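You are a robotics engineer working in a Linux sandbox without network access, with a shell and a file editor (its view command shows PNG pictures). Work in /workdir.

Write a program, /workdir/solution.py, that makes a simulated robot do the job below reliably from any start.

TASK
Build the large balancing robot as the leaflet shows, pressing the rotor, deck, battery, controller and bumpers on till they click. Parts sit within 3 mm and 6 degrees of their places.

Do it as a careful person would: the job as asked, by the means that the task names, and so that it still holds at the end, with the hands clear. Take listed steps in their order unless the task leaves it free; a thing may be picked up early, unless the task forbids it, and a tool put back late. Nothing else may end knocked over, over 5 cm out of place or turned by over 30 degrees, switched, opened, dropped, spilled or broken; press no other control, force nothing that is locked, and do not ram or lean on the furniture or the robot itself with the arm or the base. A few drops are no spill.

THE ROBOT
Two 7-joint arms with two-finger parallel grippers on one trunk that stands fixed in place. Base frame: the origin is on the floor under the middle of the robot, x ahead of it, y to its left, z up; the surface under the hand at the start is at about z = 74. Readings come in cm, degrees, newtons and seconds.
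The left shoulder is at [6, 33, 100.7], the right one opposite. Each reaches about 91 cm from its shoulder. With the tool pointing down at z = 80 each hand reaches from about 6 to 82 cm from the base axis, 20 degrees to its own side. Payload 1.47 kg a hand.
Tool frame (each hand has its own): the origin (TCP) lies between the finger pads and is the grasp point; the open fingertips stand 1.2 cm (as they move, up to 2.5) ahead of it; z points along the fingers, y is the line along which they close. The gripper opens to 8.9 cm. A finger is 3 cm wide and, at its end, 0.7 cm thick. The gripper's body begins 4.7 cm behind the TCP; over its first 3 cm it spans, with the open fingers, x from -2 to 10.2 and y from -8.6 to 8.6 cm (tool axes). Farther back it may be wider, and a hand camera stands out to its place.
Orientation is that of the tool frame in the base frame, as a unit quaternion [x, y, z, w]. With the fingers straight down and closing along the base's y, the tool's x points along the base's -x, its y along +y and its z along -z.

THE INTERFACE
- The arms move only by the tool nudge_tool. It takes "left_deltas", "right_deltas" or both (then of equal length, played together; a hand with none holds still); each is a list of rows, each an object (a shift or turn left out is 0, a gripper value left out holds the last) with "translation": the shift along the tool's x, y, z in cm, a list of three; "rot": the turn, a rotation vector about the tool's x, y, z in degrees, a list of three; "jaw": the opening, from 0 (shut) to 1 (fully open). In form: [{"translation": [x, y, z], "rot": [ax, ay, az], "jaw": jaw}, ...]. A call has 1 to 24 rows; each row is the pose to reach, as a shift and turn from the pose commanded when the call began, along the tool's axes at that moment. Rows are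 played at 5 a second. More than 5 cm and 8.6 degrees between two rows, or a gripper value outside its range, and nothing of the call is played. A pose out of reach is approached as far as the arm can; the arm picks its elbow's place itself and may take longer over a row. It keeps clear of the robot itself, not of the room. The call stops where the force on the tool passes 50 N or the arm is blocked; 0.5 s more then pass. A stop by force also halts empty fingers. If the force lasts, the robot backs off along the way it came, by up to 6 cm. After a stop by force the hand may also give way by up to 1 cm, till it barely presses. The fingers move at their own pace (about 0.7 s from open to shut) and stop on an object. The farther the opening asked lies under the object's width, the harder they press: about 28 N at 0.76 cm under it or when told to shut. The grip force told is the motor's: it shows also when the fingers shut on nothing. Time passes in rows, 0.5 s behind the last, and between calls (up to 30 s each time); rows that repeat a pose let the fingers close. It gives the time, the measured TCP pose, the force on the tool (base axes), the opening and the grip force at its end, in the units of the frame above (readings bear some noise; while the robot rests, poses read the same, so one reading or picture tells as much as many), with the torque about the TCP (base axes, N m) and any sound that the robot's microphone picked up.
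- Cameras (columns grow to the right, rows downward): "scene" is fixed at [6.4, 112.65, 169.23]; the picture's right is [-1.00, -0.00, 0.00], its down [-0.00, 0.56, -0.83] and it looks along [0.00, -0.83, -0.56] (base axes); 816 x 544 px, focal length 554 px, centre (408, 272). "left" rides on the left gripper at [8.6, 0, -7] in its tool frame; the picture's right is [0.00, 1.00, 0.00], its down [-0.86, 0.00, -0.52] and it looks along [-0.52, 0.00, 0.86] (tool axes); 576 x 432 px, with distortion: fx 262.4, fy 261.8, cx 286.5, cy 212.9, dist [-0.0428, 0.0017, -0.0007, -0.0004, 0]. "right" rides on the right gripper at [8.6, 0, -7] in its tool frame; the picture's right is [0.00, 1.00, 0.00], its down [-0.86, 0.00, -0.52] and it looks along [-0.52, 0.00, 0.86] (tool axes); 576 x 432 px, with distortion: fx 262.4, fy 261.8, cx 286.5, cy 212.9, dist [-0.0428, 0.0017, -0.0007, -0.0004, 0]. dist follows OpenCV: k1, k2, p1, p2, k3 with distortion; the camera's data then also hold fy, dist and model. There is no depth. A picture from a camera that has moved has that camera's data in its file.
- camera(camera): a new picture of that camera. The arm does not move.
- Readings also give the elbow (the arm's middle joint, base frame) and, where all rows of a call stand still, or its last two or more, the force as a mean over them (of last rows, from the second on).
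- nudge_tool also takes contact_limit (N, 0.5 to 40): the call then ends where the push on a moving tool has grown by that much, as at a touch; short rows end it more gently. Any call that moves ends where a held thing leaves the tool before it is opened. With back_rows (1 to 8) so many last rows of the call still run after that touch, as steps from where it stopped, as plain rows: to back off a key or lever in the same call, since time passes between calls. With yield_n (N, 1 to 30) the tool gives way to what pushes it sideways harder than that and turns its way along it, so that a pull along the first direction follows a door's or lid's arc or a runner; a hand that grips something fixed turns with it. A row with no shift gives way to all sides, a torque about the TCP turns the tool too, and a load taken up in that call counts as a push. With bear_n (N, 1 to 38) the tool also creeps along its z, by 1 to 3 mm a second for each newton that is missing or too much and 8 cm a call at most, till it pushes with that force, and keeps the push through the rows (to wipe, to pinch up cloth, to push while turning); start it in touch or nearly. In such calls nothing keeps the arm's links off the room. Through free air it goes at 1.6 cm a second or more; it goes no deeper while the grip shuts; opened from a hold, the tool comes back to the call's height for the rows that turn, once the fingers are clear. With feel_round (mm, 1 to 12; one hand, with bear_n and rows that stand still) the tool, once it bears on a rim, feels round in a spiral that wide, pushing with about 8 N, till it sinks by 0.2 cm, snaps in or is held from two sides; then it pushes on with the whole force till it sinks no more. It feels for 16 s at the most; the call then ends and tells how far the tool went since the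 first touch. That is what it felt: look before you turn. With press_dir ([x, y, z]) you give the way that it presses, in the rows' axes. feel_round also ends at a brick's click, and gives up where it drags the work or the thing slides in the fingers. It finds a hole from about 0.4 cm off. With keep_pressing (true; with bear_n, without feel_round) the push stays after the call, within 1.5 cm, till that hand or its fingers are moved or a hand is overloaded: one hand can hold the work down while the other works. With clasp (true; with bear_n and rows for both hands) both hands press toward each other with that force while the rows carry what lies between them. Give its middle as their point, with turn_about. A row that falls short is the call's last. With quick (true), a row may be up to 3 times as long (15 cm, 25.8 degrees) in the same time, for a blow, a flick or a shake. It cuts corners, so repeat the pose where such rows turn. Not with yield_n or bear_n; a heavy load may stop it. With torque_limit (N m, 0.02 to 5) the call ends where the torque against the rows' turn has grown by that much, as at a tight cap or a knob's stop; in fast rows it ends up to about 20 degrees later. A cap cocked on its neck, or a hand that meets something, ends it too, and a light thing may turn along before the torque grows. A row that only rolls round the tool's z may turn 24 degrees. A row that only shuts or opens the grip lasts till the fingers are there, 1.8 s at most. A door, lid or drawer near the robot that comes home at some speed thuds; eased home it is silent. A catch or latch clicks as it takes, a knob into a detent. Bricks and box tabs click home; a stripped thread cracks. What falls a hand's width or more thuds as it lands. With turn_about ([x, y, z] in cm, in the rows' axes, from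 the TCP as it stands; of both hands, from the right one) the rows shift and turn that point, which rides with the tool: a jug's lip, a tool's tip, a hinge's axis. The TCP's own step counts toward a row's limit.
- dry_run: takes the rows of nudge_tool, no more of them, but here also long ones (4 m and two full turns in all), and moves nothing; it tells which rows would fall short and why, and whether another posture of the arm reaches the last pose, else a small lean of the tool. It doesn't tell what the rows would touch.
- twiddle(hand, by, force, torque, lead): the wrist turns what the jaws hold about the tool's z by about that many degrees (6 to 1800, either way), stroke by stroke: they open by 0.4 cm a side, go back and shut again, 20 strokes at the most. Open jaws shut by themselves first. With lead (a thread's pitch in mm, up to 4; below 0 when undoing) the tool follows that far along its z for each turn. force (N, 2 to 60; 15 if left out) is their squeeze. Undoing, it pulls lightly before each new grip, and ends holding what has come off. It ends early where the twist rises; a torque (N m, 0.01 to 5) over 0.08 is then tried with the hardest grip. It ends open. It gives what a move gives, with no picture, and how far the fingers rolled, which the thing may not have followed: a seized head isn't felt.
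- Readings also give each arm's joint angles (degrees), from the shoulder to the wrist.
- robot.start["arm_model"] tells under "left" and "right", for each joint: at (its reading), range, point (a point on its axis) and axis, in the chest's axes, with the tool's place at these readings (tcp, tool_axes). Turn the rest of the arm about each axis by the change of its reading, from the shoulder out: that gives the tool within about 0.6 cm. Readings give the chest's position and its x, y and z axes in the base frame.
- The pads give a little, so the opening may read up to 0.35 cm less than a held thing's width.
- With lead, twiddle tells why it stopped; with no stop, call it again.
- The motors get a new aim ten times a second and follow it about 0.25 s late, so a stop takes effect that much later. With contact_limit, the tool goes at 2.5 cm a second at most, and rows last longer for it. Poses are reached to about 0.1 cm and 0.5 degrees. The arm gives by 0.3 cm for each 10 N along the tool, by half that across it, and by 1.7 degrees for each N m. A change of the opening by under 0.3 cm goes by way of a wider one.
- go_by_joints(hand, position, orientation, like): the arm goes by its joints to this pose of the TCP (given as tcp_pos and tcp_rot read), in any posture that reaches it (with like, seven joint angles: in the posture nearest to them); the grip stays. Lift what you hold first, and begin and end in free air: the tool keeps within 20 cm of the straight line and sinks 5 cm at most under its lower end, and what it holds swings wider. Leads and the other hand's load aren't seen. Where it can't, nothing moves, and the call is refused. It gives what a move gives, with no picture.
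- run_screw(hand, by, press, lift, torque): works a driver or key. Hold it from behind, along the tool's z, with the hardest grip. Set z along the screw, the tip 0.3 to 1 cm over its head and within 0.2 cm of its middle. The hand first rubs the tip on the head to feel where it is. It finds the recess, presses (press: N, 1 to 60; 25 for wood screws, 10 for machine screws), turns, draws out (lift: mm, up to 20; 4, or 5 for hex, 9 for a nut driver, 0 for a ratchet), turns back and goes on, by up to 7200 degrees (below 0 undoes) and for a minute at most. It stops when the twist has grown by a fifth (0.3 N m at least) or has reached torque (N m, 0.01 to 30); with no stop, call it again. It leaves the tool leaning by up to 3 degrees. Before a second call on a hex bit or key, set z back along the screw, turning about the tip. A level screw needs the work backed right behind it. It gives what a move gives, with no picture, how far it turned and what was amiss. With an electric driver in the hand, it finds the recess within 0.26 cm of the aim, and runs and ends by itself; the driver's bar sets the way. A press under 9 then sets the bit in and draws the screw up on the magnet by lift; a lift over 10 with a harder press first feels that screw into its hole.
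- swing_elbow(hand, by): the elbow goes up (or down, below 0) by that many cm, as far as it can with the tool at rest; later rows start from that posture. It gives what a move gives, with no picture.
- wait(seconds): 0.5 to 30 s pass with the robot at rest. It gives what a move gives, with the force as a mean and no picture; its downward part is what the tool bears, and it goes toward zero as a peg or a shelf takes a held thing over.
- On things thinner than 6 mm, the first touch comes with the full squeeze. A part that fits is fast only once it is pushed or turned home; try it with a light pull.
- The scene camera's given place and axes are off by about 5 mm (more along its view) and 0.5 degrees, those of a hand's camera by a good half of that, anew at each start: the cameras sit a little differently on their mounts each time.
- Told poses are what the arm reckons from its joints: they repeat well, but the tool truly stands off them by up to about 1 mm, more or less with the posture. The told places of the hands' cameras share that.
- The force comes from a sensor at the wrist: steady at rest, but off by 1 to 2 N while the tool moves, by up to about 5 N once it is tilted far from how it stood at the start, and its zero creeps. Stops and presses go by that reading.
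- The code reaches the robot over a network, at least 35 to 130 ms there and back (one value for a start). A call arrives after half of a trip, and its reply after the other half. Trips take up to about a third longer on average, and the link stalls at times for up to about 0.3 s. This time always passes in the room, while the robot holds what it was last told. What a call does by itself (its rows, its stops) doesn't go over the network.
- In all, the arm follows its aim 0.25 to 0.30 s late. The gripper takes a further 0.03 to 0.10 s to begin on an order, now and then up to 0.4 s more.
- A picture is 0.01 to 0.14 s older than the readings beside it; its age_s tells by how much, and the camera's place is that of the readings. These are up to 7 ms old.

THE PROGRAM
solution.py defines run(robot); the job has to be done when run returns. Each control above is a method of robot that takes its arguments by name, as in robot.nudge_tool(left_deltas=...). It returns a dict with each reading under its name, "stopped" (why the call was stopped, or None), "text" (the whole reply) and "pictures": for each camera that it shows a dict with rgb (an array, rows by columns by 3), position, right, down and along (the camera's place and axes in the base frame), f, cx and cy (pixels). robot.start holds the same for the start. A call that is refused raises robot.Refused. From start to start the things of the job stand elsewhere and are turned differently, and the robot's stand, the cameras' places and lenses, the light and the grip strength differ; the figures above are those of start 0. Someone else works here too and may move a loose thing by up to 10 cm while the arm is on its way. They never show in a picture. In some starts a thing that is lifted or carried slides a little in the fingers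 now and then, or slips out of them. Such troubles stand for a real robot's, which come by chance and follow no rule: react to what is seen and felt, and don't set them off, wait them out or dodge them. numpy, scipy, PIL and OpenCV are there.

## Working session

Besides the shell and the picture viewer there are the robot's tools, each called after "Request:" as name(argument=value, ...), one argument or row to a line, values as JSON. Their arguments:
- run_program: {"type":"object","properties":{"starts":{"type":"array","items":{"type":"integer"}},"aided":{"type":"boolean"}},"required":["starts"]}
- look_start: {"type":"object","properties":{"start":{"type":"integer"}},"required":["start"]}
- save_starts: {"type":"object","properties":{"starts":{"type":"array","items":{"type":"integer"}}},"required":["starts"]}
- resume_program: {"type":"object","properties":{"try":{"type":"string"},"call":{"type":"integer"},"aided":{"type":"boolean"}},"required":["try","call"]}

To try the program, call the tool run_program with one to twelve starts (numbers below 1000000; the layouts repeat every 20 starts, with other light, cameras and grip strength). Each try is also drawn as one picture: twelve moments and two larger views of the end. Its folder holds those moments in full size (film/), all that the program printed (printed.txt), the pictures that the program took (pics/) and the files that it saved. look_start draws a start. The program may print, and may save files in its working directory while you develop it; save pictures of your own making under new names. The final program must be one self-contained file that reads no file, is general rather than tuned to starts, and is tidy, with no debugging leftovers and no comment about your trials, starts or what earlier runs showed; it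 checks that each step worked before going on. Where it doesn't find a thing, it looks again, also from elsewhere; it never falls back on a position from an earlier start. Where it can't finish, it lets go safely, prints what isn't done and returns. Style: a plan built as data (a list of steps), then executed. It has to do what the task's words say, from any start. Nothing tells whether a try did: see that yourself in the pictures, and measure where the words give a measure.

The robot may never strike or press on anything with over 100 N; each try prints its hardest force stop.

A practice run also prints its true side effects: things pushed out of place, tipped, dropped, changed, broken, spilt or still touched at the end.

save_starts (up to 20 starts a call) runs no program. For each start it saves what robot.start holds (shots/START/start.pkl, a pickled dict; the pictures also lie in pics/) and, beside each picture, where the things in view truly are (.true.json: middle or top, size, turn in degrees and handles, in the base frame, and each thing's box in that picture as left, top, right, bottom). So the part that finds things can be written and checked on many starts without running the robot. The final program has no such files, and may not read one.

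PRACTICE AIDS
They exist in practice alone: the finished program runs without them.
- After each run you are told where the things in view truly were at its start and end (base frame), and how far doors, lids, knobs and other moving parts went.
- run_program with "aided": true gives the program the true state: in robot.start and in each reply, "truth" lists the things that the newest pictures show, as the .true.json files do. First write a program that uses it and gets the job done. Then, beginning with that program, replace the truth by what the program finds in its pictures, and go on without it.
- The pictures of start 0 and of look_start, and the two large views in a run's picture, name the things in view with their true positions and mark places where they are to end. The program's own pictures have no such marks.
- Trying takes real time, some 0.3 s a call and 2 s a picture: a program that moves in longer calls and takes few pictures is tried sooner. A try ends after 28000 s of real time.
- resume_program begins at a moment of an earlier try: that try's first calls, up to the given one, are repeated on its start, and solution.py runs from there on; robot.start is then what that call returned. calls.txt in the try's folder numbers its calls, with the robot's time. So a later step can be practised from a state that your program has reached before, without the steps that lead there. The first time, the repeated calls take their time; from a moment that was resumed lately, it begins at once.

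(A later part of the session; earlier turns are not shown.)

```bash
cd /workdir && for s in 2 6; do echo "#### $s"; grep -n -E "====|DROP|REFOUND|Setback|Unfinished|MOVE|Error" runs/019_start$s/trace.txt | cut -c1-220; cat runs/019_start$s/printed.txt; done
```

```text
#### 2
53:==== STEP rotor ('carry', 0.3)
54:== MOVE rotor right from (29.65 -11.57 74.01 | -76.91 -0.00 -0.00) grip (-0.00 0.00 3.05 | 180.00 0.00 180.00) w 2.0 seat (0.00 0.00 2.68 | 90.00 0.00 0.00) real 188
67:** DROP rotor from (31.48 -7.25 93.49 | -138.06 0.38 0.04)
70:!!  Setback the rotor left the fingers
103:  REFOUND rotor (26.11 -26.73 74.00 | -136.28 0.00 0.00) [ 26.11 -26.73  74.74] tilt 0 TRUE [26.1, -26.7, 74.7] tilt 0 yaw -44.0 off 0.05 real 316
104:== MOVE rotor right from (26.11 -26.73 74.00 | -136.28 0.00 0.00) grip (-0.00 0.00 3.05 | 150.00 0.00 180.00) w 2.0 seat (0.00 0.00 2.68 | 120.00 0.00 0.00) real 317
129:==== STEP deck ('carry', 0.4)
130:== MOVE deck left from (53.03 9.09 73.99 | 110.08 0.00 0.00) grip (-0.00 1.60 2.90 | -90.00 0.00 180.00) w 3.95 seat (0.00 0.04 4.80 | 0.00 0.00 0.00) real 384
146:** DROP deck from (45.68 6.77 93.52 | 131.58 0.12 -0.10)
149:!!  Setback the deck left the fingers
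181:  REFOUND deck (45.64 17.68 75.09 | -78.84 15.18 2.99) [45.64 17.47 75.84] tilt 15 TRUE [45.6, 17.5, 75.8] tilt 15 yaw -79.0 off 0.06 real 506
195:    raise Unfinished(f'no hand can bring a {steps[0].kind} to its seat')
196:<run_path>.Unfinished: no hand can bring a deck to its seat
199:==== STEP battery ('carry', 0.3)
200:== MOVE battery right from (68.04 -34.47 73.99 | -26.76 -0.00 -0.00) grip (0.00 -0.00 6.10 | -0.00 0.00 180.00) w 2.0 seat (0.00 2.00 5.30 | 0.00 0.00 0.00) real 518
213:** DROP battery from (61.92 -19.15 93.50 | 131.59 -0.05 -0.10)
216:!!  Setback the battery left the fingers
248:  REFOUND battery (61.78 -19.19 74.00 | -47.99 0.00 0.00) [ 61.78 -19.19  77.15] tilt 0 TRUE [61.9, -19.2, 77.2] tilt 0 yaw -48.0 off 0.13 real 623
249:== MOVE battery right from (61.78 -19.19 74.00 | -47.99 0.00 0.00) grip (0.00 -0.00 6.10 | -0.00 0.00 180.00) w 2.0 seat (0.00 2.00 5.30 | 0.00 0.00 0.00) real 623
399:!!  Setback the battery has turned in the fingers
400:== MOVE battery right from (32.98 3.77 80.79 | 131.59 0.52 -0.10) grip (-0.12 0.00 3.53 | -0.00 -8.11 180.00) w 2.0 seat (0.00 2.00 5.30 | 0.00 0.00 0.00) real 1048
402:!!  Setback the left arm did not get where it was sent
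403:== MOVE battery right from (32.98 3.77 80.79 | 131.59 0.52 -0.10) grip (-0.12 0.00 3.53 | -0.00 -8.11 180.00) w 2.0 seat (0.00 2.00 5.30 | 0.00 0.00 0.00) real 1051
405:!!  Setback the left arm did not get where it was sent
406:== MOVE battery right from (32.98 3.77 80.79 | 131.59 0.52 -0.10) grip (-0.12 0.00 3.53 | -0.00 -8.11 180.00) w 2.0 seat (0.00 2.00 5.30 | 0.00 0.00 0.00) real 1051
549:!!  Unfinished the battery does not go into its seat
567:    raise Unfinished(f'the {part.kind} does not go into its seat')
568:<run_path>.Unfinished: the battery does not go into its seat
582:==== STEP controller ('carry', 0.4)
583:== MOVE controller right from (37.34 -30.87 74.00 | -78.27 0.00 0.00) grip (0.00 0.00 2.91 | 90.00 0.00 180.00) w 4.2 spot (29.40 -13.15 74.00 | -150.00 0.00 0.00) real 1507
597:** DROP controller from (35.70 -23.48 93.52 | -149.90 -0.06 -0.09)
600:!!  Setback the controller left the fingers
671:  REFOUND controller (41.91 -42.09 74.92 | -64.90 1.01 69.95) [ 41.05 -42.5   75.26] tilt 70 TRUE [41.1, -42.5, 75.3] tilt 71 yaw -65.0 off 0.06 real 1698
672:== MOVE controller right from (41.91 -42.09 74.92 | -64.90 1.01 69.95) grip (0.00 0.97 3.08 | 90.00 24.00 180.00) w 4.2 spot (29.40 -13.15 74.00 | -150.00 0.00 0.00) real 1699
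692:== MOVE controller right from (29.44 -13.16 74.00 | -150.18 0.00 0.00) grip (-0.00 -0.00 2.68 | -90.00 0.00 180.00) w 4.2 seat (0.00 -1.94 5.38 | 0.00 0.00 0.00) real 1749
829:!!  Unfinished the controller does not go into its seat
847:    raise Unfinished(f'the {part.kind} does not go into its seat')
848:<run_path>.Unfinished: the controller does not go into its seat
Setback: the rotor left the fingers.
rotor ('carry', 0.3) done
Setback: the deck left the fingers.
deck ('carry', 0.4) FAILED Unfinished('no hand can bring a deck to its seat')
Setback: the battery left the fingers.
Setback: the battery has turned in the fingers.
Setback: the left arm did not get where it was sent.
Setback: the left arm did not get where it was sent.
battery ('carry', 0.3) FAILED Unfinished('the battery does not go into its seat')
Setback: the controller left the fingers.
controller ('carry', 0.4) FAILED Unfinished('the controller does not go into its seat')
#### 6
53:==== STEP post None
54:== MOVE post left from (41.91 28.53 75.39 | -82.25 0.01 0.03) grip (0.00 0.00 10.30 | 90.00 0.00 180.00) w 1.6 seat (-6.50 6.50 1.58 | 90.00 0.00 0.00) real 195
87:==== STEP post None
88:== MOVE post left from (37.19 27.88 75.39 | -82.27 0.01 0.03) grip (0.00 0.00 10.30 | 90.00 0.00 180.00) w 1.6 seat (-6.50 -6.50 1.58 | 90.00 0.00 0.00) real 297
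120:==== STEP post None
121:== MOVE post left from (32.70 27.29 75.40 | -82.31 0.01 0.03) grip (0.00 0.00 10.30 | 90.00 0.00 180.00) w 1.6 seat (6.50 6.50 1.58 | 90.00 0.00 0.00) real 364
151:==== STEP post None
152:== MOVE post left from (28.18 26.69 75.40 | -82.18 0.01 0.04) grip (0.00 -0.00 10.30 | -0.00 0.00 180.00) w 1.6 seat (6.50 -6.50 1.58 | 180.00 0.00 0.00) real 433
182:==== STEP drive face ('carry', 0.3)
183:== MOVE drive face left from (47.40 39.73 75.16 | -96.78 0.01 0.11) grip (-0.00 0.00 12.24 | 180.00 0.00 180.00) w 0.3 seat (0.00 6.50 1.58 | 0.00 0.00 0.00) real 502
197:** DROP drive face from (47.11 31.86 93.45 | 93.08 0.21 0.09)
200:!!  Setback the drive face left the fingers
232:  REFOUND drive face (55.22 35.33 75.48 | -13.33 0.00 90.00) [53.83 29.44 74.81] tilt 90 TRUE [53.7, 29.5, 74.8] tilt 90 yaw -13.0 off 0.14 real 630
233:== MOVE drive face left from (55.22 35.33 75.48 | -13.33 0.00 90.00) grip (0.00 2.09 0.60 | 0.00 0.00 90.00) w 1.2 pass (44.00 4.75 104.19 | 0.00 0.00 45.00) real 631
260:== MOVE drive face right from (43.86 5.16 103.79 | -0.31 -0.20 45.39) grip (0.05 -0.00 12.39 | -0.00 -0.05 180.00) w 0.28 seat (0.00 6.50 1.58 | 0.00 0.00 0.00) real 690
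287:==== STEP plain face ('lift', 6)
288:== MOVE plain face left from (30.83 41.70 75.11 | -96.69 0.01 0.13) grip (-0.00 0.00 10.94 | 180.00 0.00 180.00) w 0.3 seat (-6.50 0.00 1.58 | 90.00 0.00 0.00) real 748
302:** DROP plain face from (30.78 41.78 84.05 | -97.13 0.03 0.16)
305:!!  Setback the plain face left the fingers
332:  REFOUND plain face (30.80 41.75 75.14 | -96.55 -0.19 -0.26) [30.83 41.76 81.19] tilt 0 TRUE [30.8, 41.8, 81.2] tilt 0 yaw -97.0 off 0.05 real 870
333:== MOVE plain face left from (30.80 41.75 75.14 | -96.55 -0.19 -0.26) grip (-0.00 0.00 10.94 | 180.00 0.00 180.00) w 0.3 seat (-6.50 0.00 1.58 | 90.00 0.00 0.00) real 870
post None done
post None done
post None done
post None done
Setback: the drive face left the fingers.
drive face ('carry', 0.3) done
Setback: the plain face left the fingers.
plain face ('lift', 6) done
```

```bash
cd /workdir && sed -n 53,86p runs/019_start6/trace.txt | cut -c1-260; echo ...; sed -n 232,370p runs/019_start6/trace.txt | cut -c1-260
```

```text
==== STEP post None
== MOVE post left from (41.91 28.53 75.39 | -82.25 0.01 0.03) grip (0.00 0.00 10.30 | 90.00 0.00 180.00) w 1.6 seat (-6.50 6.50 1.58 | 90.00 0.00 0.00) real 195
  #36 r t=98 joints -> [32.0, -52.02, 105.98] [-35 -31  -1 130   0  80   1] Fz -0.2 w 8.89
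  #37 l t=100 joints -> [41.86, 28.45, 92.97] [  7 -18   0 142   0  56  15] Fz -0.1 w 8.89
  #38 l t=101 n=3 [0. 0. 0.] jaw 2.4 -> [41.93, 28.52, 93.03] F [0.4, 0.0, 0.1] w 2.45
  #39 l t=102 n=1 [-0.    0.    0.03] {'lim': 6} -> [41.93, 28.52, 93.04] F [0.3, 0.2, -0.1] w 2.45
  #40 l look
     fit post rack x1 v1 share 0.82 (34.91 27.57 73.99 | -82.27 0.01 0.03) moved [ 0.   -0.16  0.01  0.    0.   -0.03]
     fit post x1 v1 share 0.82 (41.73 28.50 75.39 | -82.41 0.01 0.03) moved [-0.01 -0.02 -0.    0.    0.   -0.14]
  #41 l t=104 n=3 [-0.17 -0.    1.5 ] {'lim': 6} -> [41.73, 28.44, 91.46] F [0.5, 0.3, -0.1] w 2.45
  #42 l t=106 n=7 [0.  0.  5.2] {'lim': 5} -> [41.76, 28.5, 86.26] F [0.4, 0.2, 0.0] w 2.45
  #43 l t=108 n=6 [-0.  -0.   0.6] {'lim': 4} -> [41.74, 28.47, 85.7] F [0.2, 0.3, -0.2] w 2.45
  #44 l t=110 n=3 [0. 0. 0.] jaw 0.0 -> [41.75, 28.47, 85.71] F [0.5, 0.3, 0.0] w 1.61
  #45 l t=112 n=7 [ 0.   -0.   -3.02] {'lim': 15} -> [41.77, 28.52, 88.74] F [0.4, -0.1, -0.4] w 1.61
  #46 l t=114 n=5 [  0.05  -0.01 -15.11] -> [41.8, 28.56, 103.76] F [0.6, 0.4, -0.7] w 1.61
  #47 l t=116 joints -> [40.39, 7.1, 103.85] [ 34 -10   2 116   0  74 -51] Fz -0.7 w 1.61
  #48 l look
     fit floor x1 v1 share 0.94 (46.57 13.83 74.07 | 92.59 -0.04 0.01) moved [-0.08  0.08  0.07  0.01 -0.04  0.1 ]
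     hold True 0.8s shares [0.92 0.92]  vs gripped [0.01 0.02 0.2  0.06 0.06 0.  ] foot [0.02 0.01 0.2 ]
  #49 l t=119 n=5 [0.1  0.05 3.7 ] {'lim': 6} -> [40.35, 6.98, 100.11] F [0.0, 0.2, -0.6] w 1.61
  #50 l look
     fit floor x1 v1 share 0.95 (46.58 13.88 74.02 | 92.59 -0.03 0.01) moved [ 0.05 -0.02  0.02  0.01 -0.03  0.  ]
     hold True 0.7s shares [0.91 0.91]  vs gripped [0.   0.02 0.21 0.04 0.07 0.  ] foot [0.02 0.01 0.21]
  #51 l t=121 n=1 [-0.08 -0.    0.  ] -> [40.44, 7.12, 100.08] F [0.3, 0.3, -1.0] w 1.61
  #52 l t=122 n=1 [-0.    0.05  0.  ] -> [40.32, 7.09, 100.1] F [0.3, 0.6, -0.6] w 1.61
  #53 l t=125 n=14 [ 0.01 -0.    1.24] {'lim': 4} -> [40.34, 7.14, 98.9] F [0.6, 0.6, -0.3] w 1.61
  #54 l t=130 n=24 [ 0.05 -0.04 11.42] {'lim': 6} -> [40.35, 7.16, 87.44] F [0.6, 0.8, -0.6] w 1.61
  #55 l t=132 n=3 [ 0.   -0.    0.73] {'lim': 6} -> [40.34, 7.13, 86.78] F [0.1, 0.4, -0.7] w 1.61
  #56 l t=134 n=14 [ 0.01 -0.    1.2 ] {'lim': 4} -> [40.36, 7.13, 85.92] F [0.4, 0.3, 0.2] w 1.61 CONTACT row 12
  #57 l t=136 n=3 [0. 0. 0.] jaw 2.4 -> [40.36, 7.13, 85.92] F [0.7, 0.3, 0.0] w 2.45
  #58 l t=138 n=6 [ 0.   -0.   -8.08] -> [40.33, 7.08, 94.01] F [0.3, 0.3, -0.3] w 2.45
  #59 l look
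     fit floor x2 v1 share 0.95 (46.53 13.87 73.94 | 92.63 -0.07 -0.17) moved [-0.    0.05 -0.06 -0.17 -0.07  0.04]
     fit post x1 v1 share 0.99 (40.34 7.16 75.28 | -177.28 0.26 0.19) moved [-0.01 -0.08 -0.21  0.26  0.1   0.09]
...
  REFOUND drive face (55.22 35.33 75.48 | -13.33 0.00 90.00) [53.83 29.44 74.81] tilt 90 TRUE [53.7, 29.5, 74.8] tilt 90 yaw -13.0 off 0.14 real 630
== MOVE drive face left from (55.22 35.33 75.48 | -13.33 0.00 90.00) grip (0.00 2.09 0.60 | 0.00 0.00 90.00) w 1.2 pass (44.00 4.75 104.19 | 0.00 0.00 45.00) real 631
  #156 l t=344 joints -> [55.04, 34.76, 92.94] [  0   6  -2 116   0  58 -15] Fz -0.1 w 8.89
  #157 l t=346 n=3 [0. 0. 0.] jaw 2.2 -> [55.05, 34.76, 92.97] F [0.0, 0.1, 0.0] w 2.24
  #158 l t=352 n=7 [ 0.    0.   11.89] {'lim': 6} -> [55.11, 34.74, 81.11] F [0.3, 0.3, -0.1] w 2.24
  #159 l look
     fit drive face x1 v1 share 0.70 (55.11 35.27 75.49 | -13.40 -0.05 90.54) moved [-0.1   0.01  0.08  0.54 -0.08  0.05]
  #160 l t=353 n=3 [-0.1   0.12  1.49] {'lim': 6} -> [54.94, 34.66, 79.59] F [0.0, 0.0, -0.1] w 2.24
  #161 l t=355 n=3 [ 0.   -0.    1.45] {'lim': 5} -> [54.92, 34.66, 78.15] F [-0.1, 0.1, -0.1] w 2.24
  #162 l t=356 n=5 [-0.   0.   0.6] {'lim': 4} -> [55.0, 34.67, 77.59] F [0.6, 0.0, 0.4] w 2.24
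  #163 l t=358 n=3 [0. 0. 0.] jaw 0.0 -> [55.01, 34.63, 77.62] F [0.2, -0.9, 0.6] w 1.19
  #164 l t=360 n=7 [ 0.   -0.03 -3.04] {'lim': 15} -> [55.0, 34.73, 80.67] F [0.0, 0.3, -2.1] w 1.19
  #165 l t=362 n=6 [  0.04  -0.24 -18.18] -> [55.0, 34.72, 98.77] F [0.6, 0.0, -2.4] w 1.19
  #166 l t=364 joints -> [44.02, 5.84, 106.15] [ 47 -17 -25 129  43  56   0] Fz -2.0 w 1.19
  #167 l look
     hold True 0.4s shares [0.72 0.72]  vs gripped [-0.05  0.04  0.19 -0.06 -0.32 -0.08] foot [-0.06  0.04  0.19]
  #168 r t=366 n=3 [0. 0. 0.] jaw 1.9 -> [32.02, -52.01, 105.98] F [-0.2, -0.1, 0.1] w 1.89
  #169 r t=368 joints -> [43.94, -16.67, 125.46] [ 26 -17 -22  98  38  92   8] Fz 0.0 w 1.89
  #170 r t=374 n=8 [-0.   -0.01 12.72] {'lim': 6} -> [43.95, -7.77, 116.5] F [-0.2, 0.4, -0.1] w 1.89
  #171 r look
     fit drive face x1 v1 share 0.78 (43.90 5.06 103.96 | -0.38 -0.27 45.53) moved [-0.04  0.23 -0.38  0.62 -0.44  0.27]
  #172 r t=375 n=3 [-0.16 -0.04  1.87] {'lim': 6} -> [43.72, -6.36, 115.21] F [-0.3, 0.0, 0.1] w 1.89
  #173 r t=377 n=5 [ 0.   -0.    3.19] {'lim': 5} -> [43.8, -4.1, 112.94] F [-0.1, 0.2, -0.1] w 1.89
  #174 r t=379 n=6 [0.  0.  0.6] {'lim': 4} -> [43.88, -3.86, 112.63] F [-0.7, -2.9, 2.4] w 1.89
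  #175 r t=381 n=3 [0. 0. 0.] jaw 0.0 -> [43.85, -3.79, 112.63] F [-0.9, -3.0, 1.9] w 0.28
  #176 l t=382 n=3 [0. 0. 0.] jaw 2.2 -> [44.05, 5.78, 106.13] F [0.3, 0.5, 0.1] w 2.17
  #177 l t=384 n=4 [-0.    0.   -4.36] -> [44.07, 8.9, 109.28] F [0.6, 0.1, 0.0] w 2.17
  #178 l t=385 n=4 [ 0.01  0.02 -8.07] -> [44.01, 14.65, 114.89] F [0.4, 0.0, 0.2] w 2.17
== MOVE drive face right from (43.86 5.16 103.79 | -0.31 -0.20 45.39) grip (0.05 -0.00 12.39 | -0.00 -0.05 180.00) w 0.28 seat (0.00 6.50 1.58 | 0.00 0.00 0.00) real 690
  #179 l t=387 joints -> [32.03, 52.01, 105.99] [-35 -31  -1 130   0  81   0] Fz -0.1 w 2.17
  #180 r t=390 joints -> [40.35, 13.58, 105.93] [ 52  21   2  74  -1  84 -38] Fz 0.0 w 0.28
  #181 l t=392 n=3 [0. 0. 0.] jaw 8.9 -> [32.03, 51.98, 105.98] F [0.3, 0.1, -0.1] w 8.89
  #182 l t=395 joints -> [22.99, 16.64, 101.25] [  76  -76   -4  166  -33   77 -112] Fz 0.4 w 8.89
  #183 r look
     fit floor x5 v1 share 0.92 (46.69 13.82 73.97 | 92.08 -0.03 0.03) moved [-0.02  0.08 -0.03  0.03 -0.03 -0.1 ]
  #184 l look
     fit floor x5 v1 share 0.85 (46.81 13.70 73.91 | 92.22 0.10 -0.10) moved [-0.12 -0.12 -0.05 -0.13  0.12  0.13]
     hold True 1.4s shares [0.81 0.81]  vs gripped [ 0.29  0.04 -0.16 -0.   -0.7  -0.01] foot [ 0.14  0.04 -0.16]
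  #185 r t=398 n=1 [-0.3  -0.11 -0.  ] {'lim': 6} -> [40.22, 13.29, 105.94] F [-0.3, 0.0, 0.0] w 0.28
  #186 r t=401 n=7 [-0.08  0.01  5.51] {'lim': 6} -> [40.2, 13.26, 100.37] F [-0.2, -0.1, 0.0] w 0.28
  #187 r look
     fit floor x5 v1 share 0.89 (46.66 13.83 73.96 | 92.12 -0.03 0.02) moved [ 0.01  0.02 -0.04  0.02 -0.03  0.04]
  #188 l look
     fit floor x5 v1 share 0.85 (46.83 13.72 73.94 | 92.16 0.03 -0.10) moved [-0.11 -0.16 -0.02 -0.12  0.06  0.04]
     hold True 2.2s shares [0.81 0.81]  vs gripped [ 0.3   0.03 -0.11  0.01 -0.37 -0.02] foot [ 0.22  0.03 -0.11]
  #189 r t=407 n=13 [-0.02  0.    1.15] {'lim': 4} -> [40.19, 13.29, 99.18] F [-0.4, 0.2, 0.0] w 0.28
  #190 r t=412 n=23 [-0.16  0.02 10.8 ] {'lim': 6} -> [40.18, 13.28, 88.43] F [-0.2, 0.0, 0.1] w 0.28
  #191 r t=415 n=13 [-0.02  0.    1.2 ] {'lim': 4} -> [40.21, 13.32, 87.85] F [-0.2, 0.2, 0.1] w 0.28 CONTACT row 12
  #192 r t=417 n=3 [0. 0. 0.] jaw 1.1 -> [40.17, 13.34, 87.86] F [-1.7, 0.3, 0.3] w 1.08
  #193 r t=419 n=5 [ 0.   0.  -6.3] -> [40.23, 13.21, 94.06] F [-0.3, 0.0, 0.1] w 1.08
  #194 r look
     fit floor x6 v1 share 0.81 (46.72 13.81 73.89 | 92.15 0.00 0.27) moved [-0.01 -0.06 -0.11  0.27  0.    0.03]
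  #195 l look
     fit floor x6 v1 share 0.78 (46.82 13.75 73.98 | 92.24 0.09 0.23) moved [-0.07 -0.1   0.09 -0.04  0.09  0.1 ]
     fit drive face x1 v2 share 0.88 (40.32 13.57 75.48 | 91.99 -0.05 -0.11) moved [ 0.   -0.09 -0.03 -0.38 -0.05 -0.16]
==== STEP plain face ('lift', 6)
== MOVE plain face left from (30.83 41.70 75.11 | -96.69 0.01 0.13) grip (-0.00 0.00 10.94 | 180.00 0.00 180.00) w 0.3 seat (-6.50 0.00 1.58 | 90.00 0.00 0.00) real 748
  #196 r t=424 joints -> [31.93, -52.04, 106.03] [-35 -31  -1 130   0  81   0] Fz 0.1 w 1.08
  #197 l t=428 joints -> [30.8, 41.7, 93.43] [-40 -44  19 157  14  66  51] Fz 0.1 w 8.89
  #198 l t=430 n=3 [0. 0. 0.] jaw 1.1 -> [30.8, 41.7, 93.43] F [0.1, 0.0, 0.3] w 1.08
  #199 l t=431 n=1 [-0.   -0.    0.79] {'lim': 6} -> [30.78, 41.73, 92.62] F [0.0, 0.5, -0.2] w 1.08
  #200 l look
     fit face rack x1 v1 share 0.90 (39.15 40.77 73.91 | -96.92 0.02 0.13) moved [-0.05 -0.04 -0.01 -0.    0.   -0.22]
     fit plain face x1 v1 share 0.93 (30.88 41.78 75.10 | -96.86 0.02 0.22) moved [0.   0.07 0.   0.09 0.   0.05]
  #201 l t=432 n=3 [0.09 0.01 1.51] {'lim': 6} -> [30.81, 41.74, 91.07] F [0.4, 0.0, -0.1] w 1.08
  #202 l t=435 n=6 [0.   0.   4.49] {'lim': 5} -> [30.86, 41.74, 86.65] F [0.2, 0.3, 0.2] w 1.08
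  #203 l t=436 n=5 [ 0.  -0.   0.6] {'lim': 4} -> [30.85, 41.76, 86.08] F [0.3, 0.1, 0.3] w 1.08
  #204 l t=438 n=3 [0. 0. 0.] jaw 0.0 -> [30.84, 41.77, 86.09] F [0.0, 0.5, 0.4] w 0.24
  #205 l t=440 n=7 [ 0.    0.01 -3.05] {'lim': 15} -> [30.81, 41.79, 89.07] F [0.2, 0.3, -0.8] w 0.24
  #206 l t=441 n=3 [ 0.01 -0.01 -5.98] -> [30.75, 41.77, 95.04] F [0.6, 0.3, -1.1] w 0.24
** DROP plain face from (30.78 41.78 84.05 | -97.13 0.03 0.16)
  #207 l t=443 n=4 [0 0 0] jaw 0.9 -> [30.76, 41.78, 95.04] F [0.4, 0.2, -0.3] w 1.01
  #208 l t=444 n=3 [0 0 0] jaw 0.0 -> [30.76, 41.78, 95.04] F [0.6, 0.2, -0.1] w 0.0
!!  Setback the plain face left the fingers
  #209 l t=445 n=3 [-0.02 -0.04 -4.58] -> [30.7, 41.73, 99.65] F [0.3, 0.3, -0.3] w 0.0
  #210 l t=448 joints -> [34.24, 43.07, 104.01] [-20 -36   0 136   1  79 134] Fz 0.0 w 0.0
  #211 l t=450 n=3 [0. 0. 0.] jaw 8.9 -> [34.23, 43.06, 104.01] F [0.3, 0.0, -0.2] w 8.89
  #212 l look
  #213 l t=452 joints -> [34.22, 43.01, 104.01] [-20 -35   1 136   0  79  44] Fz -0.3 w 8.89
  #214 l look
  #215 l t=455 joints -> [34.22, 43.04, 104.01] [-19 -35  -1 136   0  79 -45] Fz -0.1 w 8.89
  #216 l look
  #217 l t=458 joints -> [34.22, 43.04, 104.0] [ -16  -35   -2  136   -1   79 -134] Fz 0.2 w 8.89
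  #218 l look
  found floor share 0.73 (46.71 13.95 74.00 | 92.43 0.00 0.00) scores [1]
  found top share 0.97 (47.06 -15.78 74.04 | -109.41 0.00 0.01) scores [1]
  found face rack share 0.52 (39.15 40.79 73.92 | -96.71 0.01 0.13) scores [1]
  found post rack share 0.79 (35.08 27.67 73.98 | -82.25 0.01 0.03) scores [1]
  found leaflet share 0.96 (67.41 9.54 74.01 | -80.88 -0.01 0.01) scores [1]
  found battery share 0.85 (34.41 14.36 73.99 | 7.84 -0.00 -0.00) scores [1]
  LOCATE plain face share 0.72 (31.54 47.78 81.25 | 178.57 89.85 -84.75) middle [30.83 41.77 81.26] views [212, 214, 216, 218]
  #219 l t=479 joints -> [34.36, 42.97, 99.63] [ -17  -35   -2  143   -1   72 -134] Fz 0.1 w 8.89
  #220 l look
  #221 l t=482 joints -> [34.25, 43.01, 99.63] [-19 -35   0 143   0  72 -45] Fz 0.1 w 8.89
  #222 l look
  #223 l t=484 joints -> [34.27, 42.98, 99.62] [-20 -35   1 144   0  72  44] Fz 0.0 w 8.89
  #224 l look
  #225 l t=487 joints -> [34.3, 43.01, 99.67] [-22 -35   2 143   1  72 134] Fz -0.2 w 8.89
  #226 l look
  LOCATE plain face share 0.61 (30.14 35.75 81.21 | 29.76 -89.68 -126.31) middle [30.83 41.76 81.19] views [220, 222, 224, 226]
  REFOUND plain face (30.80 41.75 75.14 | -96.55 -0.19 -0.26) [30.83 41.76 81.19] tilt 0 TRUE [30.8, 41.8, 81.2] tilt 0 yaw -97.0 off 0.05 real 870
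== MOVE plain face left from (30.80 41.75 75.14 | -96.55 -0.19 -0.26) grip (-0.00 0.00 10.94 | 180.00 0.00 180.00) w 0.3 seat (-6.50 0.00 1.58 | 90.00 0.00 0.00) real 870
  #227 l t=508 joints -> [30.83, 41.78, 92.98] [-40 -43  19 157  14  65  51] Fz 0.5 w 8.89
  #228 l t=510 n=3 [0. 0. 0.] jaw 1.1 -> [30.93, 41.83, 93.02] F [0.3, 0.2, 0.3] w 1.12
  #229 l t=511 n=1 [0.   0.   0.35] {'lim': 6} -> [30.9, 41.82, 92.71] F [0.4, 0.2, -0.1] w 1.12
  #230 l look
     fit plain face x1 v1 share 0.88 (30.83 42.01 75.15 | -96.80 -0.19 -0.26) moved [-0.27  0.    0.01 -0.    0.   -0.26]
  #231 l t=512 n=3 [0.27 0.01 1.49] {'lim': 6} -> [30.89, 42.04, 91.22] F [0.4, 0.2, -0.1] w 1.12
  #232 l t=515 n=6 [-0.    0.    4.49] {'lim': 5} -> [30.87, 42.01, 86.7] F [0.0, 0.3, 0.3] w 1.12
  #233 l t=516 n=6 [ 0.  -0.   0.6] {'lim': 4} -> [30.9, 42.06, 86.08] F [0.3, 0.6, 0.2] w 1.12
  #234 l t=518 n=3 [0. 0. 0.] jaw 0.0 -> [30.91, 42.06, 86.09] F [0.4, 0.2, 0.3] w 0.28
  #235 l t=520 n=6 [-0.01 -0.01 -3.  ] {'lim': 15} -> [30.85, 42.06, 89.09] F [0.2, 0.2, -1.0] w 0.28
  #236 l t=522 n=5 [ -0.04  -0.11 -15.36] -> [30.8, 42.09, 104.47] F [0.1, 0.1, -0.5] w 0.28
  #237 l t=524 joints -> [47.01, 7.41, 104.44] [ 26   1   6 103   0  76  34] Fz -0.3 w 0.28
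  #238 r t=526 n=3 [0. 0. 0.] jaw 8.9 -> [32.0, -52.03, 106.0] F [-0.3, 0.4, 0.2] w 8.89
  #239 r t=529 joints -> [43.9, -9.81, 101.19] [ 43 -19 -20 136  28  48 107] Fz 0.2 w 8.89
  #240 l look
     fit floor x6 v1 share 0.81 (46.70 13.76 73.82 | 92.32 -0.11 -0.15) moved [-0.19  0.01 -0.18 -0.15 -0.11 -0.12]
  #241 r look
     fit floor x6 v1 share 0.86 (46.68 13.96 73.85 | 92.13 -0.14 -0.06) moved [ 0.2   0.02  0.03  0.09 -0.02 -0.18]
     hold True 1.4s shares [0.86 0.86]  vs gripped [-0.32  0.05  0.07  0.03  0.22 -0.01] foot [-0.28  0.04  0.07]
  #242 l t=532 n=1 [0.26 0.17 0.  ] {'lim': 6} -> [47.27, 7.32, 104.41] F [0.2, 0.0, -0.5] w 0.28
  #243 l t=535 n=7 [0.02 0.02 5.45] {'lim': 6} -> [47.26, 7.31, 98.99] F [0.1, 0.1, -0.6] w 0.28
  #244 l look
     fit floor x6 v1 share 0.79 (46.71 13.76 73.79 | 92.31 -0.14 -0.22) moved [-0.   -0.01 -0.21 -0.22 -0.14 -0.01]
  #245 r look
     fit floor x6 v1 share 0.94 (46.69 13.91 73.90 | 92.20 -0.19 -0.11) moved [ 0.16  0.01  0.11  0.11 -0.05 -0.11]
     hold True 2.3s shares [0.82 0.82]  vs gripped [-0.34  0.04  0.11  0.04  0.22  0.01] foot [-0.29  0.03  0.11]
  #246 l t=542 n=13 [0.   0.   1.19] {'lim': 4} -> [47.25, 7.28, 97.82] F [0.4, 0.2, -0.4] w 0.28
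  #247 l t=547 n=23 [ 0.04  0.03 10.8 ] {'lim': 6} -> [47.29, 7.29, 87.02] F [0.3, 0.2, -0.5] w 0.28
  #248 l t=550 n=14 [0.  0.  1.2] {'lim': 4} -> [47.28, 7.25, 86.51] F [0.3, 0.1, 0.3] w 0.28 CONTACT row 10
  #249 l t=551 n=3 [0. 0. 0.] jaw 1.1 -> [47.28, 7.25, 86.51] F [0.3, 0.3, 0.2] w 1.08
  #250 l t=553 n=5 [-0.   0.  -7.5] -> [47.24, 7.29, 94.04] F [0.2, 0.3, -0.3] w 1.08
  #251 l look
     fit floor x7 v1 share 0.77 (46.65 13.76 73.83 | 92.32 -0.08 -0.13) moved [ 0.01  0.07 -0.17 -0.13 -0.08  0.01]
  #252 r look
     fit floor x7 v1 share 0.84 (46.71 13.87 73.94 | 92.17 0.11 -0.09) moved [ 0.11 -0.07  0.11  0.04  0.19 -0.15]
     fit plain face x1 v2 share 0.77 (46.93 7.21 75.44 | -177.21 -0.05 0.15) moved [-0.02  0.05  0.04  0.23 -0.18  0.47]
  #253 r t=557 joints -> [31.99, -52.02, 106.02] [-35 -31  -1 130   0  81   0] Fz 0.3 w 8.89
```

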